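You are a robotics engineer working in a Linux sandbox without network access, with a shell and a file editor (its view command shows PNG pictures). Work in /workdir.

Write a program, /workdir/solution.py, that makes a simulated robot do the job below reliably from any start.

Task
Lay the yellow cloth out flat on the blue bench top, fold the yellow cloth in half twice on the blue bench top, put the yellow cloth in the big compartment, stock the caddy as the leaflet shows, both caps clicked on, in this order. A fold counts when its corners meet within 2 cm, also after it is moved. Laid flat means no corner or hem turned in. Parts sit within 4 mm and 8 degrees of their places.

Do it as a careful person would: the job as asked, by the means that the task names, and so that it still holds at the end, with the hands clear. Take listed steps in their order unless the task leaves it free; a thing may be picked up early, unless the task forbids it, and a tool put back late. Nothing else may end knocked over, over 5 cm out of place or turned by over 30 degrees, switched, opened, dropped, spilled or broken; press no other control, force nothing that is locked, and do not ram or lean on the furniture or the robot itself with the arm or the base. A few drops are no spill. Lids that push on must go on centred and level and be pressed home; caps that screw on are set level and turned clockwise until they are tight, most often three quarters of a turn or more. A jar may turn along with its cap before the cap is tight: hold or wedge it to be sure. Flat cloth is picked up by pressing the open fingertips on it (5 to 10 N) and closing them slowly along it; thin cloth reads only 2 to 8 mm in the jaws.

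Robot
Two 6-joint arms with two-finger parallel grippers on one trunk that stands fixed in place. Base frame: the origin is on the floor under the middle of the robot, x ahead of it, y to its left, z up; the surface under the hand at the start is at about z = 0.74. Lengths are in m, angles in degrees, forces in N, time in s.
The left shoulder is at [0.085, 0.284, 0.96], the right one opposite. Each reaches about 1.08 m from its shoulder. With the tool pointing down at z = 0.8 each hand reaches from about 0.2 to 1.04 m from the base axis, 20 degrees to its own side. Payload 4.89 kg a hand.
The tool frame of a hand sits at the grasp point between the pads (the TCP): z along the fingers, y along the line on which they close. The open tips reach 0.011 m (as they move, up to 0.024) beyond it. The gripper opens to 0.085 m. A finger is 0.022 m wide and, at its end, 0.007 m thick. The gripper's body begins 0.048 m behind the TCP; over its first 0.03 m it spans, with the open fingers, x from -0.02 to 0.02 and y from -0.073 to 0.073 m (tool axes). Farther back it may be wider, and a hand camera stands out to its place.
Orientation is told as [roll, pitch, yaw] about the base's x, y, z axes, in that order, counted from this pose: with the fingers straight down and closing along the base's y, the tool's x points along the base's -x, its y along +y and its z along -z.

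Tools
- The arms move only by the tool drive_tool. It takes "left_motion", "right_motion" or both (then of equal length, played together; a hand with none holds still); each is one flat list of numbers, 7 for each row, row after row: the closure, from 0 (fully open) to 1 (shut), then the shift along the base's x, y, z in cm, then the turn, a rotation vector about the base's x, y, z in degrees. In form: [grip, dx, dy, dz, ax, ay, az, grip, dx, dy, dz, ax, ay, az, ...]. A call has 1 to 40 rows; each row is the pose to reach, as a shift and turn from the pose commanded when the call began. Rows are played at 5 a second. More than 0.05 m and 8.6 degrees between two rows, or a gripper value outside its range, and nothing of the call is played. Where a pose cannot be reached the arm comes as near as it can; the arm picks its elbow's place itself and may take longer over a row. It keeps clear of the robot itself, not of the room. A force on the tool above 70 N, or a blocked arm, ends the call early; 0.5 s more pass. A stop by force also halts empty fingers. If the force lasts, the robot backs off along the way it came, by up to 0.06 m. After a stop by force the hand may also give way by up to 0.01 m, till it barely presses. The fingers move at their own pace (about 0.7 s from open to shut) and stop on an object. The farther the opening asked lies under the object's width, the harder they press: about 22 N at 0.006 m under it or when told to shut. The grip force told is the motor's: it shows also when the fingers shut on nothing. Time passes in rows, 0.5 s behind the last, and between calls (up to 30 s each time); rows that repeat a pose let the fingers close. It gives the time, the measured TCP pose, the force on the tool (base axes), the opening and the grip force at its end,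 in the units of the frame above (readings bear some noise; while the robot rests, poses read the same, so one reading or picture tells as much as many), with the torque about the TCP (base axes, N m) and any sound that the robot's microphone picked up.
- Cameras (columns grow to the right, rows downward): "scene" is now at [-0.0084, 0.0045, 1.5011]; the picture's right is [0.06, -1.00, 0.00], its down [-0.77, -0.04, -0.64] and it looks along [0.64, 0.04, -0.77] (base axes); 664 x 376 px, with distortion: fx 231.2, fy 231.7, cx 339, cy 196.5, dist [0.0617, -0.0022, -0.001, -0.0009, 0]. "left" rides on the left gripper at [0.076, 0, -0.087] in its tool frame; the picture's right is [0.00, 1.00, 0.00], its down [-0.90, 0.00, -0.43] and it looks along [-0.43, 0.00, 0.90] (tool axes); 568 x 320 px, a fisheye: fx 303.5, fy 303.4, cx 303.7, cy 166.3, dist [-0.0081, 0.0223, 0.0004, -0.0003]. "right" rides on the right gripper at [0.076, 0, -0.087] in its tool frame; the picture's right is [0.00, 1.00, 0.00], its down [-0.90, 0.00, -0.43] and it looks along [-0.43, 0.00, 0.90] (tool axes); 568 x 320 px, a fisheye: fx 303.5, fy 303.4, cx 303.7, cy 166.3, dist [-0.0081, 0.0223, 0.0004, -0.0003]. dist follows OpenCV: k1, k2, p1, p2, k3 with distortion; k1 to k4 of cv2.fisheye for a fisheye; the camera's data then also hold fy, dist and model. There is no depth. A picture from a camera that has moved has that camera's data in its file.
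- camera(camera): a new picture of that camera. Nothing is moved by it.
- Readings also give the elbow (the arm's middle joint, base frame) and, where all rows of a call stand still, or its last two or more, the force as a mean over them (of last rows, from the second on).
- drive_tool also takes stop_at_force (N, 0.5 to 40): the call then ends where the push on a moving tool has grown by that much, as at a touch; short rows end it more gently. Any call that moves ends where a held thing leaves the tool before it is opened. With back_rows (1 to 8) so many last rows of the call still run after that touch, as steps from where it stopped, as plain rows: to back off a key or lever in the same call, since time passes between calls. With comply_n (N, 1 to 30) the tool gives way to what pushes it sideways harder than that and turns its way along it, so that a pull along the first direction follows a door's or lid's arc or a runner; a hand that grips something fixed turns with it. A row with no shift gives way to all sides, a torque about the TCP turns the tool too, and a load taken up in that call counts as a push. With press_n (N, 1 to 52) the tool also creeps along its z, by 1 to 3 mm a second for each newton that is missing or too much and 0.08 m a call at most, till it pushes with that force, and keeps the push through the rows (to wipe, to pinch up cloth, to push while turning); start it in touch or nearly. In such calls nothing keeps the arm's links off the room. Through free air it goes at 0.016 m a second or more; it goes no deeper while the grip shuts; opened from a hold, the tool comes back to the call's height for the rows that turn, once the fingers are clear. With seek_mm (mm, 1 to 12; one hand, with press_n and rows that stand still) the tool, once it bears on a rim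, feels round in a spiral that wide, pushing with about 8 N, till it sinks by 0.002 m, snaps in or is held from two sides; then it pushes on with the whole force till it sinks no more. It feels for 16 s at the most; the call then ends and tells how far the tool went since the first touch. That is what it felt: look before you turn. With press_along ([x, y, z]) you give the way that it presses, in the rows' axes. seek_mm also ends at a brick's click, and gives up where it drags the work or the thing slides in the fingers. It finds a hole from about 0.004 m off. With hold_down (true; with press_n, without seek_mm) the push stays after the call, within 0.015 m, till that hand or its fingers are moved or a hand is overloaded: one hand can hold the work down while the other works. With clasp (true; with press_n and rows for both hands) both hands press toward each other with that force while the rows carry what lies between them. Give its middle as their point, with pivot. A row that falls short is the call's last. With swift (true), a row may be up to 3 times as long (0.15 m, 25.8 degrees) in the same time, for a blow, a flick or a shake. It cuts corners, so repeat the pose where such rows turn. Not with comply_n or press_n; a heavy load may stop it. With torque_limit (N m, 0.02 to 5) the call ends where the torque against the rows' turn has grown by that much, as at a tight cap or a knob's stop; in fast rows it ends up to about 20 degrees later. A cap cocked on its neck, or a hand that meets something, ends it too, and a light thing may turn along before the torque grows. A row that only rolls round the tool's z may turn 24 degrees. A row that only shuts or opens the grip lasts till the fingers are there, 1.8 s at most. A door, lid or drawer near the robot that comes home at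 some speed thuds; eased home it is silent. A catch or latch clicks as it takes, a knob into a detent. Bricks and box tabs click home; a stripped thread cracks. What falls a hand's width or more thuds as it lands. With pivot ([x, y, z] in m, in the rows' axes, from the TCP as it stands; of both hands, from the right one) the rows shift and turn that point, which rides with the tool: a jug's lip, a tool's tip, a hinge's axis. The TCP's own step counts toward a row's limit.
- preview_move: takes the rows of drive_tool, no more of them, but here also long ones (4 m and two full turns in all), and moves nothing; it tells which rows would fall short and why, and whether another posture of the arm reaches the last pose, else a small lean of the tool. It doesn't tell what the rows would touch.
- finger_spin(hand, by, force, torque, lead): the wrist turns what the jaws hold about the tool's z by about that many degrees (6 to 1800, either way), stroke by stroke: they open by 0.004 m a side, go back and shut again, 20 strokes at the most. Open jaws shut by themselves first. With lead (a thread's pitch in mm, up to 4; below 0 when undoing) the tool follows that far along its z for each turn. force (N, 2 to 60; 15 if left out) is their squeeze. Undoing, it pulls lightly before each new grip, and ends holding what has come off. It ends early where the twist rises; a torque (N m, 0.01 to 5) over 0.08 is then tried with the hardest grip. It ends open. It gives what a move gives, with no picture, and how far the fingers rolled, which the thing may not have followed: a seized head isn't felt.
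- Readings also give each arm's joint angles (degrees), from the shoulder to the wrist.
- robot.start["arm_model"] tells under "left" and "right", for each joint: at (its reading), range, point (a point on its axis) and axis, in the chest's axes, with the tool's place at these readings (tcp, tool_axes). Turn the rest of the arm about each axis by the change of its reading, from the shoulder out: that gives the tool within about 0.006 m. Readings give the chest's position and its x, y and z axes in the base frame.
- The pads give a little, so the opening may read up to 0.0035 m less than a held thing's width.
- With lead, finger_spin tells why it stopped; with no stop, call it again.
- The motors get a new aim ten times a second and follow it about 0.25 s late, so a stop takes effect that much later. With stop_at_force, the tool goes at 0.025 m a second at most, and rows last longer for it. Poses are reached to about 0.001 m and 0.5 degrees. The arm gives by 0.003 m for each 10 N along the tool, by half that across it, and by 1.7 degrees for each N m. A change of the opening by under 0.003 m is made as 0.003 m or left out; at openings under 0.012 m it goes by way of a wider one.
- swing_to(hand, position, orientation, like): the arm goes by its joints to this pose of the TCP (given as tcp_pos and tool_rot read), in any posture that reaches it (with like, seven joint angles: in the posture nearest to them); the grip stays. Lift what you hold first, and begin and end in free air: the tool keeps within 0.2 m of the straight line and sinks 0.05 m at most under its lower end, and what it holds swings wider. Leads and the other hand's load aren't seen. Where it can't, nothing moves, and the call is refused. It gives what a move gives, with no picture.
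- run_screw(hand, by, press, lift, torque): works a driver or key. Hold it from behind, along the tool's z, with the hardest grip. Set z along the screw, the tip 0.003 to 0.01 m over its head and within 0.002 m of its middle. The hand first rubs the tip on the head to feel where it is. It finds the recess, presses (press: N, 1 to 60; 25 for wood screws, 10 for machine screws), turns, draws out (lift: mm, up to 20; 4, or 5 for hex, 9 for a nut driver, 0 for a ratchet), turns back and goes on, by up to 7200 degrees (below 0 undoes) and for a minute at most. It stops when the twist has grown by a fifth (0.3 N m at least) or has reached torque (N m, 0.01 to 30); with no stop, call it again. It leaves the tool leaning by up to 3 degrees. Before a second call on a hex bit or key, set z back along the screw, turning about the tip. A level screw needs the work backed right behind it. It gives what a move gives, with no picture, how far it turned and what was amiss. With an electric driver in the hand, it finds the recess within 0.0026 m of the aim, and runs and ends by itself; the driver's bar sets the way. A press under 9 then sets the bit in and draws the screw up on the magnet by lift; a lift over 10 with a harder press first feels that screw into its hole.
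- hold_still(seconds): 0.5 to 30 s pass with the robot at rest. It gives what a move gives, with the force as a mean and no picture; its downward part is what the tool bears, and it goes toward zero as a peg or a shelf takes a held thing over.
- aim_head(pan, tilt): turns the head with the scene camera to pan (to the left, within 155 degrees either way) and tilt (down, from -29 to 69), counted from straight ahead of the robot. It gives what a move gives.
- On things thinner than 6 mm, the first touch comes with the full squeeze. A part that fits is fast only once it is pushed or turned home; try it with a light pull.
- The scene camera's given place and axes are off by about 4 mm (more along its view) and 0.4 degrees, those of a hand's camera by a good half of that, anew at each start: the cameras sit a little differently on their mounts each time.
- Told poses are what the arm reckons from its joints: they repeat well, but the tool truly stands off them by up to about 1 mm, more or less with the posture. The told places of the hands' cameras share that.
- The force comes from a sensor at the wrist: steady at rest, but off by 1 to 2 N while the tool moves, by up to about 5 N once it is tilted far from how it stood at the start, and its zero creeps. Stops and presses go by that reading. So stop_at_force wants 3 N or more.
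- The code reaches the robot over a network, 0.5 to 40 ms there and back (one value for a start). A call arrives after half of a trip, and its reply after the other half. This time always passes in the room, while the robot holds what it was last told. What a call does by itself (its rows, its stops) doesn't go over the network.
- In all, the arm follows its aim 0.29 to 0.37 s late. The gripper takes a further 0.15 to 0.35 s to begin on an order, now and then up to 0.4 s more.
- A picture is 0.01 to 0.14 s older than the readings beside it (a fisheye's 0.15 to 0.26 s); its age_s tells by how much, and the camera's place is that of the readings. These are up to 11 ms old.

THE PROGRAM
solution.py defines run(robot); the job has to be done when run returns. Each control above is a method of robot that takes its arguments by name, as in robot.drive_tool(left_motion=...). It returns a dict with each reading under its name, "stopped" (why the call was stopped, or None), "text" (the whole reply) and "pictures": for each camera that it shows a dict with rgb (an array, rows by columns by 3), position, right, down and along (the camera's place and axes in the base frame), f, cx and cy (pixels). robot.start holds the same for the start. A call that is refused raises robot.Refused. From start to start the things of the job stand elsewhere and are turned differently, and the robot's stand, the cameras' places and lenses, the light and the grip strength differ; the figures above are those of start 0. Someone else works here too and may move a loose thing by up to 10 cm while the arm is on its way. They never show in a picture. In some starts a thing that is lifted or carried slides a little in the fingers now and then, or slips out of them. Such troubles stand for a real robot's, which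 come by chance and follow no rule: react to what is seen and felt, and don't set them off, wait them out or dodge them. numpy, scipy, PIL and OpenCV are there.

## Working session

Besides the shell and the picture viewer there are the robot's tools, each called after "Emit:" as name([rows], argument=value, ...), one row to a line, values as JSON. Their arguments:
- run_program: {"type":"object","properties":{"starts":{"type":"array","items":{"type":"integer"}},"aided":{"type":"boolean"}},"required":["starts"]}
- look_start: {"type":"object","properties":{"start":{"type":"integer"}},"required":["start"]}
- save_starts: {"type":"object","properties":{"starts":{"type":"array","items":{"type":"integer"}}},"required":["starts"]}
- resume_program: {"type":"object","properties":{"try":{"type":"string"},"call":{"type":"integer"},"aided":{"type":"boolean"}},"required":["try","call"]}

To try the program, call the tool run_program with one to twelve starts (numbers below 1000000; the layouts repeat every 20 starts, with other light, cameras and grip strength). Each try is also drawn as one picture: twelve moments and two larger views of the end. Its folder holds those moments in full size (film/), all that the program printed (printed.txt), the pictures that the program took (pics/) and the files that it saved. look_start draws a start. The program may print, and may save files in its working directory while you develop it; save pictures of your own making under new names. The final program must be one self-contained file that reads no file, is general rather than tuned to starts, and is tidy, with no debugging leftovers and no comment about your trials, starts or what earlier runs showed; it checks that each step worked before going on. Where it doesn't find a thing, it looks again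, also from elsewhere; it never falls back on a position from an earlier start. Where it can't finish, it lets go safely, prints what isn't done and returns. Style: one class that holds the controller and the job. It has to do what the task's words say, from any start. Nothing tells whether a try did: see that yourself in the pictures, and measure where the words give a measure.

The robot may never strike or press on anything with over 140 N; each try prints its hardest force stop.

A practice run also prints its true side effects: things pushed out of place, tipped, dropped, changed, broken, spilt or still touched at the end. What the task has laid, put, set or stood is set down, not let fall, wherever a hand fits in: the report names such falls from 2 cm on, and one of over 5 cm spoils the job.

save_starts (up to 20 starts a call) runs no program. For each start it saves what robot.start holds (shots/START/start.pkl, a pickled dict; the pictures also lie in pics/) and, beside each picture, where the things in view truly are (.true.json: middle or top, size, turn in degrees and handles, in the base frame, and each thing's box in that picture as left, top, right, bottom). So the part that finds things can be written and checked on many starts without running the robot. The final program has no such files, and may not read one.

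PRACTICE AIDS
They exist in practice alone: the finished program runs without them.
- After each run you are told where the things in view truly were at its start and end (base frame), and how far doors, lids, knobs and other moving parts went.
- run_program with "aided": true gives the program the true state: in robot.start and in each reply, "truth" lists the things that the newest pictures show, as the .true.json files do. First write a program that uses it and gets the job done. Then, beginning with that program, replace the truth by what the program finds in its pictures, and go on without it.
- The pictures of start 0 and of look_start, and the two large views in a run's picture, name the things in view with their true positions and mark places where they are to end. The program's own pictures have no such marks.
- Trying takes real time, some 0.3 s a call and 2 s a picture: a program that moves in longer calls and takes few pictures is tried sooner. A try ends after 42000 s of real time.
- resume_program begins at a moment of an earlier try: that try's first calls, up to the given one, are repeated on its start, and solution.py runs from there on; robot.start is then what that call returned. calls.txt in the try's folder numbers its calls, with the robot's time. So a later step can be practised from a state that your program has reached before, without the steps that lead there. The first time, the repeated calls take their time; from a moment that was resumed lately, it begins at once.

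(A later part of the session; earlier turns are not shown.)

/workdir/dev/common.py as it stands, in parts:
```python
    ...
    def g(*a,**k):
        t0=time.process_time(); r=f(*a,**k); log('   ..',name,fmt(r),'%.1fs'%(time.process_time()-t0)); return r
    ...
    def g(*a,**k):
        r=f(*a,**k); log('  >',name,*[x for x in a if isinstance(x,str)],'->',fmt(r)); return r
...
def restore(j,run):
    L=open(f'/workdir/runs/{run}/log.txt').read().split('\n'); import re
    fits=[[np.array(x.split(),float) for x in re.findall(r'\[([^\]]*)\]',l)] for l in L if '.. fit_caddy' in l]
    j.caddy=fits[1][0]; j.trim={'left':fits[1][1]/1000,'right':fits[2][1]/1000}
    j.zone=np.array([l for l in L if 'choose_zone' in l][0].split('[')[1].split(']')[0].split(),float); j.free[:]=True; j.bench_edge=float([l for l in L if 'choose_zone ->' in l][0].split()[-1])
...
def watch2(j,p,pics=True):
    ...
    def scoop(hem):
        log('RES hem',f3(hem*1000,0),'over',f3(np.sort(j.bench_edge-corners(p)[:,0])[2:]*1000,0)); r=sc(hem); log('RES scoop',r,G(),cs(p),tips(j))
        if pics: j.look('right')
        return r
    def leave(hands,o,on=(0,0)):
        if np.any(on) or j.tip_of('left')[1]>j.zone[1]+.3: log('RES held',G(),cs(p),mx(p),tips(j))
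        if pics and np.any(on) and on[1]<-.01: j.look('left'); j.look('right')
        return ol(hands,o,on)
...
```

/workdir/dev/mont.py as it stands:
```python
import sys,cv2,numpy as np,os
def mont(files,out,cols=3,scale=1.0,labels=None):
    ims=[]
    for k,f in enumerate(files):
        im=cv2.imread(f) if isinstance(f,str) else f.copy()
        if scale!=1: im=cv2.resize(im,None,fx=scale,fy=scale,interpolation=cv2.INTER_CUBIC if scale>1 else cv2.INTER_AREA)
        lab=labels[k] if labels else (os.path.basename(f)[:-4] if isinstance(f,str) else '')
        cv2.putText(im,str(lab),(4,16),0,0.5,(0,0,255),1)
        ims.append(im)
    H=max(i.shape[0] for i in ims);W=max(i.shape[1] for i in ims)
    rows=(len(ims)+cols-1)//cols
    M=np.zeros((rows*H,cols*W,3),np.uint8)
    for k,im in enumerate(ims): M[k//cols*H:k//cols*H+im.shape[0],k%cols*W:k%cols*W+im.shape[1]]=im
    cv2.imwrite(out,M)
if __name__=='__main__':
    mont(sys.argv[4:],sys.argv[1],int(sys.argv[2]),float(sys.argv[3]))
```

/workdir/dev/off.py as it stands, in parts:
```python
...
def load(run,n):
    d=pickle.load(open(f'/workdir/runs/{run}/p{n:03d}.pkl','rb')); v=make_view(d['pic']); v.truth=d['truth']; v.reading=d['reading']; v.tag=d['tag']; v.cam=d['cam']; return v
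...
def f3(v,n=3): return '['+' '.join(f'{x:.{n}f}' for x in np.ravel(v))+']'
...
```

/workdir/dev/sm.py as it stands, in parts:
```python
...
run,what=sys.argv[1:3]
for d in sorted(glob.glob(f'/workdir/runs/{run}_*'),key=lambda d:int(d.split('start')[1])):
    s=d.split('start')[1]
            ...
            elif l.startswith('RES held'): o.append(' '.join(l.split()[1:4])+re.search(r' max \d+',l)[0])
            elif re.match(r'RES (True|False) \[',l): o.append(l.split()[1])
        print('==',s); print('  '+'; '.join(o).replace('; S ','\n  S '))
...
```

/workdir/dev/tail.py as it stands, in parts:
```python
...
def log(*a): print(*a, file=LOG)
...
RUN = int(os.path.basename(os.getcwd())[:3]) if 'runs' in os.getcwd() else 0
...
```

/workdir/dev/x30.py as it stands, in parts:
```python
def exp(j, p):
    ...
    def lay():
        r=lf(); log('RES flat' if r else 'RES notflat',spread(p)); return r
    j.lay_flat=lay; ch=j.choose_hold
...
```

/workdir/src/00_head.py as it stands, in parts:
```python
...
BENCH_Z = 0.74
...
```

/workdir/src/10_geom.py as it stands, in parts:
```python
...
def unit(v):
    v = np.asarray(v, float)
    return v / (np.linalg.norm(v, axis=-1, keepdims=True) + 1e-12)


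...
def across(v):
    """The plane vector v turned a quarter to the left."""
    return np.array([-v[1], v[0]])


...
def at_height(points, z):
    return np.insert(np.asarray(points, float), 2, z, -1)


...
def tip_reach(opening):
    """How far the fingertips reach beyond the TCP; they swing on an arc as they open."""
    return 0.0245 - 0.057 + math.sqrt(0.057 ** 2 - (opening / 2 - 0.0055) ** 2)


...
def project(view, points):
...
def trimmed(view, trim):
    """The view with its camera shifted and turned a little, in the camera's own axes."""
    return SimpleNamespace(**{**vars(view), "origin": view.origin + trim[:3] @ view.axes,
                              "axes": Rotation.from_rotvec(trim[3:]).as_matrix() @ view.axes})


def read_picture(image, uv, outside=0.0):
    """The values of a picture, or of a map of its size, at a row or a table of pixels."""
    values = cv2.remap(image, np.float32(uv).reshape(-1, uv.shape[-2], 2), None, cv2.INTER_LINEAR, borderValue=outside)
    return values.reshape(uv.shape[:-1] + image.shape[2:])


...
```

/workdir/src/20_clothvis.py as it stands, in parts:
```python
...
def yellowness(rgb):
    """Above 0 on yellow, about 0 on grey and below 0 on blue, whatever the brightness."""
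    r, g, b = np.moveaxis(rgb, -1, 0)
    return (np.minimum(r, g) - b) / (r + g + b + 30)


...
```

Emit:
run_program(starts=[104,105,106,107,108,109,110,111,112,117,118,121], aided=true)

```text
start 104: the program ran to its end; ended at 520 s after 250 calls; force stops 0; side effects: none; picture: runs/051_start104/film.png
truly, at the start (base frame, m): yellow cloth middle [0.591, -0.251, 0.76], its own corners [[0.5, -0.308, 0.741], [0.6, -0.264, 0.741], [0.653, -0.13, 0.743], [0.588, -0.314, 0.741]], 21% lying open; blue bench top top [0.73, 0.17, 0.74], turned -90.0 degrees; big compartment top [0.615, 0.149, 0.748], turned -95.0 degrees; cleaning caddy middle [0.609, 0.09, 0.756], turned -95.0 degrees; spray bottle middle [0.406, 0.206, 0.794], turned 85.0 degrees; dust puffer middle [0.418, 0.142, 0.8], turned -90.0 degrees; gel pot middle [0.418, -0.046, 0.766], turned -90.0 degrees; key brush middle [0.361, 0.064, 0.781], turned -87.0 degrees; swab tube middle [0.434, 0.082, 0.783], turned -13.0 degrees; spray cap middle [0.361, 0.135, 0.752], turned -90.0 degrees; swab tube cap middle [0.418, 0.007, 0.752], turned -90.0 degrees; stock tray middle [0.418, 0.1, 0.746], turned -90.0 degrees; caddy leaflet middle [0.869, 0.153, 0.873], turned -88.0 degrees
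truly, at the end (base frame, m): yellow cloth middle [0.614, 0.15, 0.752], its own corners [[0.537, 0.089, 0.755], [0.541, 0.084, 0.76], [0.546, 0.083, 0.761], [0.539, 0.092, 0.75]], 26% lying open; blue bench top top [0.73, 0.17, 0.74], turned -90.0 degrees; big compartment top [0.615, 0.149, 0.748], turned -95.0 degrees; cleaning caddy middle [0.609, 0.09, 0.756], turned -95.0 degrees; spray bottle middle [0.663, 0.013, 0.798], turned 135.0 degrees; dust puffer middle [0.656, -0.043, 0.804], turned 60.0 degrees; gel pot middle [0.538, -0.004, 0.77], turned -90.0 degrees; key brush middle [0.602, 0.02, 0.789], turned -138.0 degrees; swab tube middle [0.599, -0.038, 0.787], turned -15.0 degrees; spray cap middle [0.663, 0.013, 0.84], turned -61.0 degrees; swab tube cap middle [0.599, -0.038, 0.826], turned 0.0 degrees; orange staff t-shirt middle [0.727, 0.797, 0.788], its own corners (two of the hem, then the upper outer ends) [[0.736, 0.703, 0.748], [0.708, 0.807, 0.746], [0.857, 0.717, 0.756], [0.668, 0.728, 0.745]], the middle of its top edge [0.76, 0.908, 0.748], 12% lying open
The job is done.

start 105: the program ran to its end; ended at 1183 s after 532 calls; force stops 0; side effects: none; picture: runs/051_start105/film.png
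truly, at the start (base frame, m): yellow cloth middle [0.621, -0.146, 0.76], its own corners [[0.523, -0.205, 0.741], [0.627, -0.16, 0.741], [0.678, -0.029, 0.741], [0.611, -0.205, 0.743]], 24% lying open; blue bench top top [0.83, 0.32, 0.74], turned -90.0 degrees; big compartment top [0.712, 0.312, 0.748], turned -94.0 degrees; cleaning caddy middle [0.708, 0.254, 0.756], turned -94.0 degrees; spray bottle middle [0.532, 0.358, 0.794], turned -90.0 degrees; dust puffer middle [0.532, 0.297, 0.8], turned -90.0 degrees; gel pot middle [0.534, 0.109, 0.766], turned -90.0 degrees; key brush middle [0.498, 0.45, 0.781], turned -171.0 degrees; swab tube middle [0.541, 0.164, 0.783], turned 41.0 degrees; spray cap middle [0.531, 0.405, 0.756], turned -90.0 degrees; swab tube cap middle [0.458, 0.2, 0.748], turned 14.0 degrees; stock tray middle [0.533, 0.255, 0.746], turned -90.0 degrees
truly, at the end (base frame, m): yellow cloth middle [0.508, -0.237, 0.744], its own corners [[0.453, -0.322, 0.744], [0.451, -0.317, 0.748], [0.447, -0.301, 0.755], [0.451, -0.318, 0.743]], 27% lying open; blue bench top top [0.83, 0.32, 0.74], turned -90.0 degrees; big compartment top [0.712, 0.312, 0.748], turned -94.0 degrees; cleaning caddy middle [0.708, 0.254, 0.756], turned -94.0 degrees; spray bottle middle [0.532, 0.358, 0.794], turned -90.0 degrees; dust puffer middle [0.532, 0.297, 0.8], turned -90.0 degrees; gel pot middle [0.534, 0.109, 0.766], turned -90.0 degrees; key brush middle [0.498, 0.45, 0.781], turned -171.0 degrees; swab tube middle [0.541, 0.164, 0.783], turned 41.0 degrees; spray cap middle [0.531, 0.405, 0.756], turned -90.0 degrees; swab tube cap middle [0.458, 0.2, 0.748], turned 14.0 degrees; stock tray middle [0.533, 0.255, 0.746], turned -90.0 degrees
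 long')
                              ^^^^^^^^^^^^^^^^^^^^^^^^^^^^^
SystemError: too long

start 106: the program ran to its end; ended at 1175 s after 536 calls; force stops 0; side effects: none; picture: runs/051_start106/film.png
truly, at the start (base frame, m): yellow cloth middle [0.535, -0.118, 0.761], its own corners [[0.434, -0.134, 0.741], [0.541, -0.131, 0.741], [0.609, -0.034, 0.765], [0.488, -0.17, 0.741]], 21% lying open; blue bench top top [0.73, 0.27, 0.74], turned -90.0 degrees; big compartment top [0.622, 0.241, 0.748], turned -99.0 degrees; cleaning caddy middle [0.613, 0.183, 0.756], turned -99.0 degrees; spray bottle middle [0.439, 0.3, 0.794], turned -107.0 degrees; dust puffer middle [0.418, 0.242, 0.8], turned -90.0 degrees; gel pot middle [0.418, 0.054, 0.766], turned -90.0 degrees; key brush middle [0.36, 0.118, 0.781], turned 38.0 degrees; swab tube middle [0.418, 0.148, 0.783], turned -90.0 degrees; spray cap middle [0.418, 0.35, 0.756], turned -90.0 degrees; swab tube cap middle [0.418, 0.107, 0.752], turned -90.0 degrees; stock tray middle [0.418, 0.2, 0.746], turned -90.0 degrees; caddy leaflet middle [0.886, 0.183, 0.873], turned -82.0 degrees
truly, at the end (base frame, m): yellow cloth middle [0.405, -0.309, 0.745], its own corners [[0.36, -0.393, 0.745], [0.363, -0.388, 0.754], [0.348, -0.387, 0.754], [0.35, -0.379, 0.755]], 27% lying open; blue bench top top [0.73, 0.27, 0.74], turned -90.0 degrees; big compartment top [0.622, 0.241, 0.748], turned -99.0 degrees; cleaning caddy middle [0.613, 0.183, 0.756], turned -99.0 degrees; spray bottle middle [0.439, 0.3, 0.794], turned -107.0 degrees; dust puffer middle [0.418, 0.242, 0.8], turned -90.0 degrees; gel pot middle [0.418, 0.054, 0.766], turned -90.0 degrees; key brush middle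 [0.36, 0.118, 0.781], turned 38.0 degrees; swab tube middle [0.418, 0.148, 0.783], turned -90.0 degrees; spray cap middle [0.418, 0.35, 0.756], turned -90.0 degrees; swab tube cap middle [0.418, 0.107, 0.752], turned -90.0 degrees; stock tray middle [0.418, 0.2, 0.746], turned -90.0 degrees
 long')
                              ^^^^^^^^^^^^^^^^^^^^^^^^^^^^^
SystemError: too long

start 107: the program ran to its end; ended at 1267 s after 599 calls; force stops 0; side effects: none; picture: runs/051_start107/film.png
truly, at the start (base frame, m): yellow cloth middle [0.619, -0.31, 0.76], its own corners [[0.517, -0.328, 0.741], [0.61, -0.303, 0.741], [0.72, -0.212, 0.741], [0.568, -0.352, 0.767]], 19% lying open; blue bench top top [0.78, 0.17, 0.74], turned -90.0 degrees; big compartment top [0.639, 0.164, 0.748], turned -86.0 degrees; cleaning caddy middle [0.644, 0.105, 0.756], turned -86.0 degrees; spray bottle middle [0.404, 0.121, 0.79], turned -128.0 degrees; dust puffer middle [0.468, 0.142, 0.8], turned -90.0 degrees; gel pot middle [0.468, -0.046, 0.766], turned -90.0 degrees; key brush middle [0.474, 0.072, 0.785], turned 29.0 degrees; swab tube middle [0.455, 0.195, 0.783], turned -55.0 degrees; spray cap middle [0.425, 0.293, 0.752], turned 72.0 degrees; swab tube cap middle [0.468, 0.007, 0.752], turned -90.0 degrees; caddy leaflet middle [0.906, 0.078, 0.873], turned -85.0 degrees; stock tray middle [0.468, 0.1, 0.746], turned -90.0 degrees
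truly, at the end (base frame, m): yellow cloth middle [0.637, 0.162, 0.753], its own corners [[0.574, 0.087, 0.756], [0.577, 0.082, 0.761], [0.579, 0.086, 0.768], [0.574, 0.089, 0.752]], 26% lying open; blue bench top top [0.78, 0.17, 0.74], turned -90.0 degrees; big compartment top [0.639, 0.164, 0.748], turned -86.0 degrees; cleaning caddy middle [0.644, 0.105, 0.756], turned -86.0 degrees; spray bottle middle [0.71, 0.037, 0.798], turned 179.0 degrees; dust puffer middle [0.713, -0.019, 0.804], turned 40.0 degrees; gel pot middle [0.59, 0.0, 0.77], turned -90.0 degrees; key brush middle [0.649, 0.033, 0.789], turned -10.0 degrees; swab tube middle [0.654, -0.022, 0.787], turned -51.0 degrees; spray cap middle [0.71, 0.037, 0.84], turned 164.0 degrees; swab tube cap middle [0.654, -0.022, 0.826], turned 0.0 degrees
The job is done.

start 108: the program ran to its end; ended at 1381 s after 632 calls; force stops 0; side effects: none; picture: runs/051_start108/film.png
truly, at the start (base frame, m): yellow cloth middle [0.631, -0.196, 0.758], its own corners [[0.513, -0.215, 0.741], [0.633, -0.214, 0.741], [0.679, -0.105, 0.747], [0.627, -0.276, 0.741]], 25% lying open; blue bench top top [0.78, 0.17, 0.74], turned -90.0 degrees; big compartment top [0.658, 0.175, 0.748], turned -92.0 degrees; cleaning caddy middle [0.656, 0.116, 0.756], turned -92.0 degrees; spray bottle middle [0.406, 0.23, 0.79], turned -16.0 degrees; dust puffer middle [0.468, 0.142, 0.8], turned -90.0 degrees; gel pot middle [0.468, -0.046, 0.766], turned -90.0 degrees; key brush middle [0.468, 0.09, 0.785], turned -90.0 degrees; swab tube middle [0.457, 0.038, 0.783], turned 77.0 degrees; spray cap middle [0.474, 0.292, 0.752], turned 72.0 degrees; swab tube cap middle [0.41, 0.026, 0.748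], turned -4.0 degrees; stock tray middle [0.468, 0.1, 0.746], turned -90.0 degrees; caddy leaflet middle [0.943, 0.142, 0.873], turned -94.0 degrees
truly, at the end (base frame, m): yellow cloth middle [0.653, 0.175, 0.753], its own corners [[0.58, 0.107, 0.756], [0.583, 0.111, 0.751], [0.583, 0.112, 0.749], [0.59, 0.124, 0.765]], 25% lying open; blue bench top top [0.78, 0.17, 0.74], turned -90.0 degrees; big compartment top [0.658, 0.175, 0.748], turned -92.0 degrees; cleaning caddy middle [0.657, 0.116, 0.756], turned -92.0 degrees; spray bottle middle [0.714, 0.041, 0.798], turned -75.0 degrees; dust puffer middle [0.714, -0.015, 0.804], turned 110.0 degrees; gel pot middle [0.591, 0.017, 0.77], turned -90.0 degrees; key brush middle [0.654, 0.044, 0.789], turned -140.0 degrees; swab tube middle [0.654, -0.013, 0.787], turned 27.0 degrees; spray cap middle [0.714, 0.041, 0.84], turned 163.0 degrees; swab tube cap middle [0.654, -0.013, 0.826], turned -4.0 degrees
The job is done.

start 109: the program ran to its end; ended at 1069 s after 501 calls; force stops 0; side effects: none; picture: runs/051_start109/film.png
truly, at the start (base frame, m): yellow cloth middle [0.649, -0.271, 0.76], its own corners [[0.552, -0.319, 0.741], [0.653, -0.288, 0.741], [0.723, -0.155, 0.742], [0.653, -0.343, 0.741]], 26% lying open; blue bench top top [0.78, 0.17, 0.74], turned -90.0 degrees; big compartment top [0.657, 0.171, 0.748], turned -86.0 degrees; cleaning caddy middle [0.661, 0.112, 0.756], turned -86.0 degrees; spray bottle middle [0.468, 0.203, 0.794], turned -90.0 degrees; dust puffer middle [0.468, 0.142, 0.8], turned -90.0 degrees; gel pot middle [0.484, 0.011, 0.766], turned 110.0 degrees; key brush middle [0.484, -0.053, 0.785], turned -100.0 degrees; swab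 tube middle [0.402, 0.056, 0.779], turned -36.0 degrees; spray cap middle [0.468, 0.25, 0.756], turned -90.0 degrees; swab tube cap middle [0.41, 0.173, 0.748], turned 110.0 degrees; caddy leaflet middle [0.928, 0.123, 0.873], turned -93.0 degrees; stock tray middle [0.468, 0.1, 0.746], turned -90.0 degrees
truly, at the end (base frame, m): yellow cloth middle [0.512, -0.336, 0.75], its own corners [[0.452, -0.449, 0.741], [0.473, -0.183, 0.741], [0.579, -0.394, 0.743], [0.439, -0.431, 0.746]], 41% lying open; blue bench top top [0.78, 0.17, 0.74], turned -90.0 degrees; big compartment top [0.657, 0.171, 0.748], turned -86.0 degrees; cleaning caddy middle [0.661, 0.112, 0.756], turned -86.0 degrees; spray bottle middle [0.468, 0.203, 0.794], turned -90.0 degrees; dust puffer middle [0.468, 0.142, 0.8], turned -90.0 degrees; gel pot middle [0.484, 0.011, 0.766], turned 110.0 degrees; key brush middle [0.484, -0.053, 0.785], turned -100.0 degrees; swab tube middle [0.402, 0.056, 0.779], turned -36.0 degrees; spray cap middle [0.468, 0.25, 0.756], turned -90.0 degrees; swab tube cap middle [0.41, 0.173, 0.748], turned 110.0 degrees; stock tray middle [0.468, 0.1, 0.746], turned -90.0 degrees
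 long')
                              ^^^^^^^^^^^^^^^^^^^^^^^^^^^^^
SystemError: too long

start 110: the program ran to its end; ended at 1269 s after 578 calls; force stops 0; side effects: none; picture: runs/051_start110/film.png
truly, at the start (base frame, m): yellow cloth middle [0.558, -0.147, 0.759], its own corners [[0.452, -0.205, 0.741], [0.56, -0.164, 0.741], [0.634, -0.028, 0.741], [0.569, -0.214, 0.741]], 26% lying open; blue bench top top [0.68, 0.27, 0.74], turned -90.0 degrees; big compartment top [0.545, 0.257, 0.748], turned -85.0 degrees; cleaning caddy middle [0.55, 0.198, 0.756], turned -85.0 degrees; spray bottle middle [0.368, 0.303, 0.794], turned -90.0 degrees; dust puffer middle [0.368, 0.242, 0.8], turned -90.0 degrees; gel pot middle [0.368, 0.054, 0.766], turned -90.0 degrees; key brush middle [0.368, 0.19, 0.785], turned -90.0 degrees; swab tube middle [0.368, 0.148, 0.783], turned -90.0 degrees; spray cap middle [0.412, 0.392, 0.752], turned 89.0 degrees; swab tube cap middle [0.301, 0.124, 0.748], turned -27.0 degrees; caddy leaflet middle [0.807, 0.306, 0.873], turned -97.0 degrees; stock tray middle [0.368, 0.2, 0.746], turned -90.0 degrees
truly, at the end (base frame, m): yellow cloth middle [0.356, -0.298, 0.744], its own corners [[0.307, -0.386, 0.741], [0.309, -0.387, 0.742], [0.308, -0.386, 0.752], [0.303, -0.362, 0.751]], 27% lying open; blue bench top top [0.68, 0.27, 0.74], turned -90.0 degrees; big compartment top [0.545, 0.257, 0.748], turned -85.0 degrees; cleaning caddy middle [0.55, 0.198, 0.756], turned -85.0 degrees; spray bottle middle [0.368, 0.303, 0.794], turned -90.0 degrees; dust puffer middle [0.368, 0.242, 0.8], turned -90.0 degrees; gel pot middle [0.368, 0.054, 0.766], turned -90.0 degrees; key brush middle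 [0.368, 0.19, 0.785], turned -90.0 degrees; swab tube middle [0.368, 0.148, 0.783], turned -90.0 degrees; spray cap middle [0.412, 0.392, 0.752], turned 89.0 degrees; swab tube cap middle [0.301, 0.124, 0.748], turned -27.0 degrees; stock tray middle [0.368, 0.2, 0.746], turned -90.0 degrees; caddy leaflet middle [0.807, 0.306, 0.873], turned -97.0 degrees
 long')
                              ^^^^^^^^^^^^^^^^^^^^^^^^^^^^^
SystemError: too long

start 111: the program ran to its end; ended at 715 s after 341 calls; force stops 0; side effects: none; picture: runs/051_start111/film.png
truly, at the start (base frame, m): yellow cloth middle [0.639, -0.174, 0.759], its own corners [[0.544, -0.226, 0.741], [0.643, -0.189, 0.741], [0.718, -0.05, 0.741], [0.657, -0.254, 0.741]], 28% lying open; blue bench top top [0.73, 0.22, 0.74], turned -90.0 degrees; big compartment top [0.604, 0.211, 0.748], turned -94.0 degrees; cleaning caddy middle [0.599, 0.152, 0.756], turned -94.0 degrees; spray bottle middle [0.395, 0.265, 0.794], turned -80.0 degrees; dust puffer middle [0.418, 0.192, 0.8], turned -90.0 degrees; gel pot middle [0.419, 0.017, 0.766], turned -169.0 degrees; key brush middle [0.413, 0.13, 0.785], turned -49.0 degrees; swab tube middle [0.361, 0.049, 0.779], turned -46.0 degrees; spray cap middle [0.361, 0.199, 0.752], turned 162.0 degrees; swab tube cap middle [0.361, -0.003, 0.748], turned -14.0 degrees; caddy leaflet middle [0.85, 0.16, 0.873], turned -84.0 degrees; stock tray middle [0.418, 0.15, 0.746], turned -90.0 degrees
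truly, at the end (base frame, m): yellow cloth middle [0.604, 0.21, 0.753], its own corners [[0.531, 0.146, 0.756], [0.533, 0.147, 0.758], [0.534, 0.145, 0.763], [0.532, 0.147, 0.75]], 26% lying open; blue bench top top [0.73, 0.22, 0.74], turned -90.0 degrees; big compartment top [0.604, 0.211, 0.748], turned -94.0 degrees; cleaning caddy middle [0.6, 0.152, 0.756], turned -94.0 degrees; spray bottle middle [0.654, 0.077, 0.798], turned -30.0 degrees; dust puffer middle [0.651, 0.02, 0.804], turned -110.0 degrees; gel pot middle [0.531, 0.057, 0.77], turned -166.0 degrees; key brush middle [0.593, 0.08, 0.789], turned -9.0 degrees; swab tube middle [0.591, 0.024, 0.787], turned -45.0 degrees; spray cap middle [0.654, 0.077, 0.84], turned 156.0 degrees; swab tube cap middle [0.591, 0.024, 0.826], turned 6.0 degrees
The job is done.

start 112: the program ran to its end; ended at 578 s after 277 calls; force stops 0; side effects: none; picture: runs/051_start112/film.png
truly, at the start (base frame, m): yellow cloth middle [0.554, -0.278, 0.761], its own corners [[0.446, -0.313, 0.741], [0.558, -0.297, 0.741], [0.596, -0.197, 0.749], [0.537, -0.342, 0.741]], 23% lying open; blue bench top top [0.73, 0.17, 0.74], turned -90.0 degrees; big compartment top [0.585, 0.171, 0.748], turned -90.0 degrees; cleaning caddy middle [0.585, 0.112, 0.756], turned -90.0 degrees; spray bottle middle [0.411, 0.208, 0.794], turned -94.0 degrees; dust puffer middle [0.407, 0.147, 0.8], turned -94.0 degrees; gel pot middle [0.386, -0.011, 0.766], turned 150.0 degrees; key brush middle [0.404, 0.095, 0.785], turned -94.0 degrees; swab tube middle [0.401, 0.053, 0.783], turned -94.0 degrees; spray cap middle [0.385, 0.252, 0.756], turned -105.0 degrees; swab tube cap middle [0.476, -0.094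, 0.748], turned 76.0 degrees; stock tray middle [0.404, 0.105, 0.746], turned -94.0 degrees; caddy leaflet middle [0.816, 0.087, 0.873], turned -94.0 degrees
truly, at the end (base frame, m): yellow cloth middle [0.584, 0.17, 0.752], its own corners [[0.513, 0.101, 0.755], [0.516, 0.099, 0.76], [0.524, 0.096, 0.759], [0.514, 0.105, 0.75]], 27% lying open; blue bench top top [0.73, 0.17, 0.74], turned -90.0 degrees; big compartment top [0.585, 0.171, 0.748], turned -90.0 degrees; cleaning caddy middle [0.585, 0.112, 0.756], turned -90.0 degrees; spray bottle middle [0.646, 0.039, 0.798], turned -154.0 degrees; dust puffer middle [0.646, -0.017, 0.804], turned -93.0 degrees; gel pot middle [0.523, 0.012, 0.77], turned 150.0 degrees; key brush middle [0.585, 0.039, 0.789], turned -53.0 degrees; swab tube middle [0.586, -0.016, 0.787], turned -164.0 degrees; spray cap middle [0.646, 0.039, 0.84], turned -105.0 degrees; swab tube cap middle [0.586, -0.016, 0.826], turned 105.0 degrees; orange staff t-shirt middle [0.727, 0.797, 0.788], its own corners (two of the hem, then the upper outer ends) [[0.736, 0.703, 0.748], [0.708, 0.807, 0.746], [0.857, 0.717, 0.756], [0.668, 0.728, 0.745]], the middle of its top edge [0.76, 0.908, 0.748], 12% lying open
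The job is done.

start 117: the program ran to its end; ended at 1024 s after 504 calls; force stops 0; side effects: none; picture: runs/051_start117/film.png
truly, at the start (base frame, m): yellow cloth middle [0.445, -0.169, 0.76], its own corners [[0.341, -0.201, 0.741], [0.446, -0.187, 0.741], [0.534, -0.067, 0.741], [0.445, -0.237, 0.741]], 24% lying open; blue bench top top [0.68, 0.27, 0.74], turned -90.0 degrees; big compartment top [0.568, 0.163, 0.748], turned 88.0 degrees; cleaning caddy middle [0.57, 0.222, 0.756], turned 88.0 degrees; spray bottle middle [0.304, 0.215, 0.79], turned -81.0 degrees; dust puffer middle [0.366, 0.289, 0.8], turned -107.0 degrees; gel pot middle [0.368, 0.054, 0.766], turned -90.0 degrees; key brush middle [0.336, 0.392, 0.781], turned -57.0 degrees; swab tube middle [0.368, 0.148, 0.783], turned -90.0 degrees; spray cap middle [0.368, 0.35, 0.756], turned -90.0 degrees; swab tube cap middle [0.427, 0.15, 0.748], turned 130.0 degrees; caddy leaflet middle [0.8, 0.25, 0.873], turned -89.0 degrees; stock tray middle [0.368, 0.2, 0.746], turned -90.0 degrees
truly, at the end (base frame, m): yellow cloth middle [0.512, -0.21, 0.741], its own corners [[0.37, -0.363, 0.742], [0.364, -0.065, 0.741], [0.638, -0.061, 0.741], [0.638, -0.337, 0.741]], 98% lying open; blue bench top top [0.68, 0.27, 0.74], turned -90.0 degrees; big compartment top [0.568, 0.163, 0.748], turned 88.0 degrees; cleaning caddy middle [0.57, 0.222, 0.756], turned 88.0 degrees; spray bottle middle [0.514, 0.295, 0.798], turned -140.0 degrees; dust puffer middle [0.515, 0.352, 0.804], turned -157.0 degrees; gel pot middle [0.637, 0.319, 0.77], turned -100.0 degrees; key brush middle [0.572, 0.293, 0.789], turned -17.0 degrees; swab tube middle [0.576, 0.35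, 0.787], turned -90.0 degrees; spray cap middle [0.514, 0.295, 0.84], turned -2.0 degrees; swab tube cap middle [0.576, 0.35, 0.826], turned 130.0 degrees
Not done: folding and stowing the cloth

start 118: the program ran to its end; ended at 1039 s after 435 calls; force stops 0; side effects: none; picture: runs/051_start118/film.png
truly, at the start (base frame, m): yellow cloth middle [0.663, -0.188, 0.762], its own corners [[0.561, -0.231, 0.741], [0.667, -0.206, 0.741], [0.741, -0.075, 0.752], [0.677, -0.262, 0.741]], 20% lying open; blue bench top top [0.78, 0.27, 0.74], turned -90.0 degrees; big compartment top [0.651, 0.275, 0.748], turned -90.0 degrees; cleaning caddy middle [0.65, 0.216, 0.756], turned -90.0 degrees; spray bottle middle [0.404, 0.316, 0.79], turned 135.0 degrees; dust puffer middle [0.467, 0.243, 0.8], turned -89.0 degrees; gel pot middle [0.471, 0.055, 0.766], turned -89.0 degrees; key brush middle [0.414, 0.119, 0.781], turned 113.0 degrees; swab tube middle [0.469, 0.149, 0.783], turned -89.0 degrees; spray cap middle [0.455, 0.313, 0.756], turned -72.0 degrees; swab tube cap middle [0.408, 0.191, 0.748], turned -141.0 degrees; caddy leaflet middle [0.922, 0.301, 0.873], turned -77.0 degrees; stock tray middle [0.468, 0.201, 0.746], turned -89.0 degrees
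truly, at the end (base frame, m): yellow cloth middle [0.597, -0.196, 0.742], its own corners [[0.745, -0.051, 0.748], [0.732, -0.324, 0.741], [0.454, -0.347, 0.75], [0.452, -0.051, 0.741]], 98% lying open; blue bench top top [0.78, 0.27, 0.74], turned -90.0 degrees; big compartment top [0.651, 0.275, 0.748], turned -90.0 degrees; cleaning caddy middle [0.65, 0.216, 0.756], turned -90.0 degrees; spray bottle middle [0.404, 0.316, 0.79], turned 135.0 degrees; dust puffer middle [0.467, 0.243, 0.8], turned -89.0 degrees; gel pot middle [0.471, 0.055, 0.766], turned -89.0 degrees; key brush middle [0.414, 0.119, 0.781], turned 113.0 degrees; swab tube middle [0.469, 0.149, 0.783], turned -89.0 degrees; spray cap middle [0.455, 0.313, 0.756], turned -72.0 degrees; swab tube cap middle [0.408, 0.191, 0.748], turned -141.0 degrees; stock tray middle [0.468, 0.201, 0.746], turned -89.0 degrees
 long')
                              ^^^^^^^^^^^^^^^^^^^^^^^^^^^^^
SystemError: too long

start 121: the program ran to its end; ended at 1103 s after 509 calls; force stops 0; side effects: none; picture: runs/051_start121/film.png
truly, at the start (base frame, m): yellow cloth middle [0.573, -0.243, 0.757], its own corners [[0.462, -0.228, 0.746], [0.578, -0.243, 0.741], [0.663, -0.16, 0.741], [0.511, -0.279, 0.757]], 21% lying open; blue bench top top [0.68, 0.17, 0.74], turned -90.0 degrees; big compartment top [0.558, 0.165, 0.748], turned -93.0 degrees; cleaning caddy middle [0.555, 0.106, 0.756], turned -93.0 degrees; spray bottle middle [0.383, 0.207, 0.794], turned -90.0 degrees; dust puffer middle [0.383, 0.146, 0.8], turned -90.0 degrees; gel pot middle [0.384, -0.042, 0.766], turned -90.0 degrees; key brush middle [0.397, 0.297, 0.781], turned -106.0 degrees; swab tube middle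 [0.31, 0.146, 0.779], turned -87.0 degrees; spray cap middle [0.31, 0.221, 0.752], turned -40.0 degrees; swab tube cap middle [0.396, 0.033, 0.752], turned 115.0 degrees; caddy leaflet middle [0.837, 0.198, 0.873], turned -73.0 degrees; stock tray middle [0.384, 0.103, 0.746], turned -90.0 degrees
truly, at the end (base frame, m): yellow cloth middle [0.56, -0.304, 0.747], its own corners [[0.442, -0.427, 0.741], [0.525, -0.429, 0.748], [0.515, -0.203, 0.741], [0.561, -0.18, 0.752]], 45% lying open; blue bench top top [0.68, 0.17, 0.74], turned -90.0 degrees; big compartment top [0.558, 0.165, 0.748], turned -93.0 degrees; cleaning caddy middle [0.555, 0.106, 0.756], turned -93.0 degrees; spray bottle middle [0.383, 0.207, 0.794], turned -90.0 degrees; dust puffer middle [0.383, 0.146, 0.8], turned -90.0 degrees; gel pot middle [0.384, -0.042, 0.766], turned -90.0 degrees; key brush middle [0.397, 0.297, 0.781], turned -106.0 degrees; swab tube middle [0.31, 0.146, 0.779], turned -87.0 degrees; spray cap middle [0.31, 0.221, 0.752], turned -40.0 degrees; swab tube cap middle [0.396, 0.033, 0.752], turned 115.0 degrees; stock tray middle [0.384, 0.103, 0.746], turned -90.0 degrees; caddy leaflet middle [0.837, 0.198, 0.873], turned -73.0 degrees
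 long')
                              ^^^^^^^^^^^^^^^^^^^^^^^^^^^^^
SystemError: too long
```

```bash
cd /workdir && cat > dev/sm2.py <<'EOF'
# sm2.py RUN [starts] : passes of the cloth stage, compactly
import sys,glob,re
run=sys.argv[1]
for d in sorted(glob.glob(f'/workdir/runs/{run}_*'),key=lambda d:int(d.split('start')[1])):
    s=d.split('start')[1]
    if len(sys.argv)>2 and s not in sys.argv[2:]: continue
    L=open(d+'/log.txt').read().split('\n'); o=[]; flat=False; lays=0; n=0
    for l in L:
        if m:=re.match(r'#(\d+) ',l): n=m[1]
        if l.startswith('RES flat') or l.startswith('RES notflat'): o.append(f'\n  [{lays} surveys #{n}] {l[4:].split()[0]} {l.split()[-1]}'); flat=l.startswith('RES flat'); lays=0
        elif m:=re.match(r'  > survey_cloth -> (.*)\| (.*) z.* open',l):
            if flat: o.append(f'\n    S#{n} '+m[1][5:].replace('wavy ','w').replace('blunt ','b')+'| '+m[2])
            else: lays+=1
        elif not flat: continue
        elif l.startswith('  > pinch'): o.append(l[4:].replace(' ->','').replace('True ','').replace(' 85.','/').replace(' 84.','/'))
        elif l.startswith('RES hem'): o.append('over'+l.split('over')[1])
        elif l.startswith('RES scoop'): o.append('scoop '+l.split()[4])
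        elif l.startswith('RES held'): o.append(' '.join(l.split()[1:4]))
        elif re.match(r'RES (True|False) \[',l): o.append(l.split()[1]); flat=l.split()[1]=='True'
    print('==',s,'; '.join(o).replace('; \n','\n'),f'(+{lays} surveys)' if lays else '')
EOF
python3 dev/sm2.py 051
```

```text
== 104 
  [3 surveys #77] flat 1.00; pinch 2.8 2.8; held 2.8 2.5
    S#94 [300 153 296 139] w7.3 b10.9 | [295 300 7 5 289 294]; True; over [18 19]; scoop 2.8; pinch 2.5 2.5; held 2.5 2.5
    S#115 [145 146 152 154] w1.8 b6.0 | [12 16 7 8 17 21]; True; pinch 4.0/3; held 3.7 85.3
    S#133 [153 156 152 159] w1.1 b5.3 | [8 12 6 5 13 16]; True 
== 105 
  [6 surveys #123] flat 0.99; pinch 2.4 2.4; held 2.4 2.4
    S#140 [304 149 295 144] w7.0 b11.5 | [10 299 294 295 290 5]; True; over [26 27]; scoop 2.7; pinch 2.7 2.4; held 2.7 2.4
    S#161 [150 158 151 148] w1.7 b3.2 | [6 13 15 8 9 8]; False
  [13 surveys #397] flat 0.99; pinch 2.4 2.4; held 2.4 2.4
    S#419 [303 150 296 147] w6.5 b7.4 | [296 301 6 13 291 295]; True; over [24 28]; scoop 2.7; pinch 2.4 2.4; held 2.4 2.4
    S#440 [152 150 153 153] w3.4 b5.3 | [5 14 5 10 4 14]; True; pinch False 39.9/2
    S#462 [150 151 149 150] w1.8 b3.3 | [6 16 5 12 4 16]; pinch False 39.9/2
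    S#484 [151 151 148 148] w2.2 b3.5 | [7 17 5 12 4 16]; pinch False 39.9/2
    S#506 [151 150 149 150] w2.2 b4.0 | [6 18 5 12 4 16]; pinch False 39.9/2
    S#528 [153 150 148 149] w2.7 b5.4 | [7 24 5 18 5 21]; False (+1 surveys)
== 106 
  [9 surveys #184] flat 0.99; pinch 2.7 2.7; held 3.3 2.7
    S#201 [307 147 293 149] w4.1 b10.9 | [291 306 13 17 280 294]; True; over [20 23]; scoop 2.4; pinch 2.1 2.4; held 2.1 2.4
    S#222 [154 155 148 149] w1.2 b10.0 | [13 12 4 12 14 15]; True; pinch False 39.9/2
    S#244 [153 157 147 149] w2.0 b10.6 | [15 16 2 12 15 17]; False
  [15 surveys #494] flat 0.98; pinch 2.4 2.7; held 2.4 2.7
    S#511 [297 146 297 148] w5.4 b6.2 | [18 296 294 291 288 5]; True; over [23 28]; scoop 2.7; pinch 2.4 2.7; held 2.4 2.4
    S#532 [151 159 148 149] w2.0 b11.1 | [11 16 20 15 16 8]; False (+1 surveys)
== 107 
  [7 surveys #151] flat 0.99; pinch 2.6 2.6; held 2.6 2.6
    S#168 [301 149 295 149] w4.7 b16.1 | [3 295 295 293 293 2]; True; over [23 23]; scoop 2.9; pinch 2.9 2.6; held 2.9 2.6
    S#189 [153 150 148 149] w1.5 b2.7 | [8 10 10 11 10 2]; True; pinch False 40.0/1
    S#211 [151 151 147 148] w1.3 b3.0 | [8 10 9 11 10 2]; pinch False 40.0/1
    S#233 [151 151 147 149] w1.5 b3.0 | [8 10 9 10 10 2]; pinch False 40.0/1
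    S#255 [151 150 147 147] w1.4 b3.6 | [14 12 12 15 14 2]; pinch 1.6/1
    S#271 [149 149 151 147] w2.6 b2.9 | [19 13 13 19 19 2]; False
  [9 surveys #425] flat 1.00; pinch 2.6 2.6; held 2.6 2.6
    S#442 [299 151 296 144] w6.8 b9.3 | [295 298 5 9 290 293]; True; over [22 25]; scoop 2.9; pinch 2.6 2.6; held 2.6 2.6
    S#463 [146 150 151 153] w1.1 b5.4 | [13 19 4 8 16 21]; True; pinch 3.8/1; held 3.8 85.1
    S#482 [159 151 161 153] w1.4 b4.8 | [8 13 4 8 12 17]; True 
== 108 
  [8 surveys #175] flat 1.00; pinch 2.3 2.3; held 2.3 2.3
    S#192 [301 150 298 143] w5.5 b7.5 | [294 294 11 12 291 291]; True; over [16 24]; scoop 2.9; pinch 2.3 2.9; held 2.3 2.9
    S#213 [154 149 157 152] w1.8 b3.9 | [17 14 16 10 15 13]; False
  [15 surveys #453] flat 1.00; pinch 2.3 2.3; held 2.3 2.3
    S#470 [302 151 298 146] w9.4 b12.8 | [291 294 17 3 280 283]; True; over [12 24]; scoop 3.2; pinch 2.3 2.9; held 2.3 2.9
    S#491 [152 152 155 151] w3.6 b7.2 | [10 9 23 3 18 21]; True; pinch 4.0/2; held 4.4 85.2
    S#510 [158 162 150 156] w1.9 b6.2 | [8 9 22 2 20 22]; True 
== 109 
  [8 surveys #175] flat 1.00; pinch 2.8 2.8; held 2.8 2.4
    S#192 [301 147 299 150] w2.7 b12.5 | [295 298 8 11 288 290]; True; over [24 29]; scoop 2.8; pinch 2.4 2.4; held 2.4 2.8
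    S#213 [150 153 152 149] w1.7 b5.3 | [12 16 8 7 8 13]; True; pinch False 40.0/2
    S#235 [149 155 149 148] w1.5 b7.2 | [11 19 7 9 8 15]; pinch False 40.0/2
    S#257 [150 155 149 148] w1.5 b6.9 | [12 19 9 8 8 14]; pinch False 40.0/2
    S#279 [150 154 150 148] w1.3 b7.1 | [11 19 8 9 8 15]; pinch False 40.0/2
    S#301 [150 155 149 149] w1.4 b7.3 | [12 20 8 9 8 15]; False (+12 surveys)
== 110 
  [7 surveys #156] flat 0.99; pinch 2.4 2.7; held 2.4 2.7
    S#173 [296 149 297 149] w5.8 b12.5 | [292 301 9 8 285 293]; True; over [25 28]; scoop 2.7; pinch 2.4 2.7; held 2.4 2.7
    S#194 [151 147 150 152] w1.4 b3.4 | [13 11 2 6 12 9]; True; pinch False 40.0/3
    S#216 [149 148 148 151] w1.4 b3.5 | [10 12 4 7 11 10]; pinch False 40.0/3
    S#238 [148 147 147 151] w1.6 b3.5 | [10 11 4 7 11 10]; pinch False 40.0/3
    S#260 [150 150 148 149] w2.0 b3.9 | [10 13 11 6 13 12]; pinch 1.6/3
    S#281 [158 158 145 153] w9.2 b11.0 | [24 30 33 7 16 16]; False
  [11 surveys #467] flat 1.00; pinch 2.4 2.4; held 2.4 2.4
    S#484 [300 151 297 145] w8.6 b11.7 | [3 295 292 297 294 4]; True; over [24 25]; scoop 2.7; pinch 2.4 2.7; held 2.7 2.7
    S#505 [149 151 147 151] w0.9 b3.0 | [3 11 15 11 17 9]; True; pinch 1.6/8
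    S#526 [149 151 147 148] w4.1 b5.8 | [2 11 21 11 22 19]; pinch 1.6/8
    S#542 [147 149 153 149] w3.2 b5.9 | [2 11 28 10 29 26]; pinch 2.0/8
    S#558 [147 149 153 148] w3.9 b5.8 | [3 10 26 9 28 25]; pinch 2.0/8
    S#574 [155 149 153 149] w2.7 b6.7 | [2 11 26 10 27 25]; False (+1 surveys)
== 111 
  [8 surveys #169] flat 0.98; pinch 2.4 2.8; held 2.4 2.8
    S#186 [297 150 300 151] w3.2 b10.3 | [290 295 14 12 287 291]; True; over [25 25]; scoop 2.4; pinch 4.3 2.4; held 4.3 2.4
    S#207 [151 148 151 154] w4.2 b6.8 | [2 9 9 7 10 18]; True; pinch 3.6/8; held 3.6 84.8
    S#226 [153 157 153 160] w2.1 b5.5 | [3 8 6 5 8 13]; True 
== 112 
  [5 surveys #105] flat 0.99; pinch 2.9 2.5; held 2.9 2.5
    S#123 [302 151 296 144] w7.3 b13.2 | [294 300 9 6 290 295]; True; over [21 23]; scoop 2.9; pinch 2.5 2.9; held 2.5 2.9
    S#144 [151 146 150 150] w1.7 b4.3 | [8 21 7 17 14 25]; True; pinch 4.3/0; held 4.3 85.0
    S#162 [158 152 160 151] w1.6 b4.1 | [6 13 6 9 12 16]; True 
== 117 
  [24 surveys #388] notflat 0.98 
== 118 
  [5 surveys #116] flat 1.00; pinch 2.9 2.5; held 2.5 2.5
    S#133 [301 152 293 137] w6.3 b13.8 | [296 302 5 9 291 297]; True; over [17 21]; scoop 2.5; pinch 1.4 2.5; held 1.4 2.5
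    S#154 [157 146 144 151] w1.2 b4.7 | [10 13 5 6 14 16]; False (+17 surveys)
== 121 
  [7 surveys #148] flat 1.00; pinch 2.9 2.9; held 2.9 2.9
    S#167 [306 146 295 149] w1.7 b14.0 | [9 305 286 299 280 22]; True; over [19 24]; scoop 2.3; pinch 2.0 2.3; held 2.0 2.3
    S#188 [155 152 149 149] w1.9 b6.9 | [8 13 9 12 2 12]; True; pinch False 40.0/3
    S#210 [154 153 147 150] w1.6 b7.0 | [7 13 9 10 3 9]; pinch False 40.0/3
    S#232 [154 152 147 150] w1.6 b7.2 | [8 14 10 10 2 9]; pinch False 40.0/3
    S#254 [154 153 146 150] w1.5 b7.2 | [8 13 11 10 3 9]; pinch False 40.0/3
    S#276 [154 153 146 150] w1.5 b7.1 | [7 14 10 10 3 9]; False
  [6 surveys #375] flat 0.99; pinch 2.9 2.3; held 2.9 2.3
    S#394 [300 145 293 144] w4.0 b9.3 | [18 287 293 294 300 21]; True; over [17 26]; scoop 2.9; pinch 2.3 2.3; held 2.3 2.3
    S#415 [155 152 144 147] w5.6 b9.2 | [7 9 26 11 28 18]; False (+6 surveys)
```

```bash
cd /workdir && cat > dev/e14.py <<'EOF'
exec(open('/workdir/dev/off.py').read())
import re
for d in sorted(glob.glob(f'/workdir/runs/{sys.argv[1]}_*')):
    run=os.path.basename(d); L=open(d+'/log.txt').read().split('\n')
    ns=[int(l.split()[0][1:]) for l in L if 'camera left pinch<stow' in l]
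    fits=[[np.array(x.split(),float) for x in re.findall(r'\[([^\]]*)\]',l)] for l in L if '.. fit_caddy' in l]; O=[]
    for n in ns:
        v=load(run,n); r=v.reading; v2=trimmed(v,fits[1][1]/1000)
        pos=np.array(r['left_tcp_pos']); rot=Rotation.from_euler('xyz',r['left_tool_rot'],degrees=True); g=r['left_finger_gap']
        pin=pos+rot.apply([0,-g/2,-tip_reach(g)]); out=unit(rot.apply([0,1,0])[:2]); o=[]
        for a in (-.015,0,.01):
            s=np.arange(0.002,0.03,0.0002); P=at_height(pin[:2]+s[:,None]*out+a*across(out),BENCH_Z+.002)
            y=yellowness(read_picture(v2.rgb,project(v2,P[None]))[0])
            k=np.flatnonzero(y>0.1); o.append(s[k.max()]*1000 if len(k) else -1)
        res=[[l for l in L if l.startswith(f'#{n+k} ')][0] for k in (1,2)]
        m=re.search(r't([\d.]+) .*L\[\S+ \S+ (\S+)\].*F\[\S+ (\S+) (\S+)\] T\[(\S+).* g([\d.]+/\d+)',res[0])
        O.append(f"#{n} b{f3(o,0)} dt{float(m[1])-r['t']:.1f} z{1000*(float(m[2])-.76):.1f} Fy{m[3]} Tx{float(m[5])-r['left_ft_torque'][0]:.2f} {m[6]}>"+re.search(r' g([\d.]+)/\d+',res[1])[1])
    if O: print(run[9:],'\n    '.join(O))
EOF
python3 dev/e14.py 051;python3 dev/e14.py 048
```

```text
104 #122 b[9 10 10] dt3.9 z5.4 Fy2.4 Tx0.02 4.0/32>4.0
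105 #447 b[12 13 14] dt3.6 z8.0 Fy2.9 Tx-0.01 0.0/27>0.0
    #469 b[10 10 11] dt3.7 z7.4 Fy3.1 Tx-0.11 0.0/26>0.0
    #491 b[14 14 14] dt3.8 z6.7 Fy2.7 Tx-0.07 0.0/28>0.0
    #513 b[11 12 11] dt3.6 z7.0 Fy2.6 Tx0.01 0.0/29>0.0
106 #229 b[15 15 15] dt4.0 z7.2 Fy2.0 Tx0.00 0.0/19>0.0
107 #196 b[12 13 13] dt3.4 z9.2 Fy1.8 Tx0.04 0.0/21>0.0
    #218 b[10 10 10] dt4.1 z8.8 Fy1.3 Tx-0.02 0.0/20>0.0
    #240 b[13 13 14] dt3.6 z8.5 Fy2.3 Tx-0.17 0.0/20>0.0
    #262 b[12 12 13] dt4.0 z7.3 Fy2.0 Tx-0.08 1.9/26>1.6
    #470 b[9 9 9] dt3.5 z8.5 Fy1.5 Tx-0.09 4.5/26>3.8
108 #498 b[9 9 10] dt3.3 z6.5 Fy1.4 Tx0.07 4.4/33>4.0
109 #220 b[12 13 13] dt3.4 z8.8 Fy1.2 Tx-0.10 0.0/21>0.0
    #242 b[9 9 9] dt4.0 z8.3 Fy-0.1 Tx0.10 0.0/22>0.0
    #264 b[14 14 14] dt5.6 z7.9 Fy1.6 Tx-0.21 0.0/19>0.0
    #286 b[11 11 11] dt3.6 z8.5 Fy1.5 Tx-0.03 0.0/21>0.0
110 #201 b[12 12 13] dt3.8 z8.3 Fy2.1 Tx-0.16 0.0/17>0.0
    #223 b[9 9 9] dt3.8 z8.0 Fy2.5 Tx-0.14 0.0/19>0.0
    #245 b[14 14 14] dt8.0 z8.0 Fy1.4 Tx-0.09 0.0/3>0.0
    #267 b[13 12 12] dt3.7 z8.1 Fy1.4 Tx-0.02 0.0/19>0.0
    #512 b[11 11 12] dt4.1 z8.7 Fy1.4 Tx-0.07 0.0/21>0.0
    #533 b[9 10 11] dt4.1 z6.2 Fy1.9 Tx-0.15 2.0/23>1.6
    #549 b[10 13 15] dt8.0 z5.8 Fy1.4 Tx-0.01 5.6/3>2.0
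    #565 b[10 9 10] dt5.0 z5.3 Fy2.1 Tx-0.30 2.0/23>2.0
111 #214 b[8 10 12] dt3.7 z8.5 Fy1.8 Tx-0.09 3.6/44>3.6
112 #151 b[10 10 10] dt3.7 z6.7 Fy1.7 Tx-0.02 4.7/23>4.3
121 #195 b[11 12 13] dt3.3 z7.4 Fy2.8 Tx-0.13 0.0/23>0.0
    #217 b[10 10 10] dt3.5 z7.4 Fy2.4 Tx-0.07 0.0/20>0.0
    #239 b[14 15 15] dt8.3 z6.9 Fy2.5 Tx-0.03 6.4/3>0.0
    #261 b[12 12 12] dt3.5 z7.5 Fy2.3 Tx-0.04 0.0/23>0.0
100 #134 b[11 12 13] dt3.6 z6.3 Fy2.1 Tx-0.04 4.0/39>4.0
102 #162 b[16 17 17] dt8.8 z7.3 Fy4.1 Tx-0.12 3.2/4>0.0
    #182 b[17 17 17] dt8.5 z5.8 Fy3.1 Tx0.06 2.1/16>2.1
103 #263 b[16 16 16] dt8.5 z5.9 Fy1.8 Tx-0.07 2.4/8>1.9
93 #179 b[13 14 14] dt3.8 z6.2 Fy0.7 Tx0.10 4.3/21>4.3
95 #154 b[17 18 18] dt8.5 z6.8 Fy2.7 Tx-0.01 4.4/5>1.6
97 #146 b[13 15 16] dt3.9 z7.1 Fy2.1 Tx-0.10 4.3/14>4.3
98 #209 b[17 17 17] dt8.1 z6.9 Fy1.6 Tx0.00 0.8/3>0.0
    #229 b[19 19 19] dt8.1 z6.0 Fy1.6 Tx0.04 6.3/3>2.1
99 #118 b[10 11 12] dt3.9 z6.7 Fy1.3 Tx-0.04 4.3/28>4.1
```

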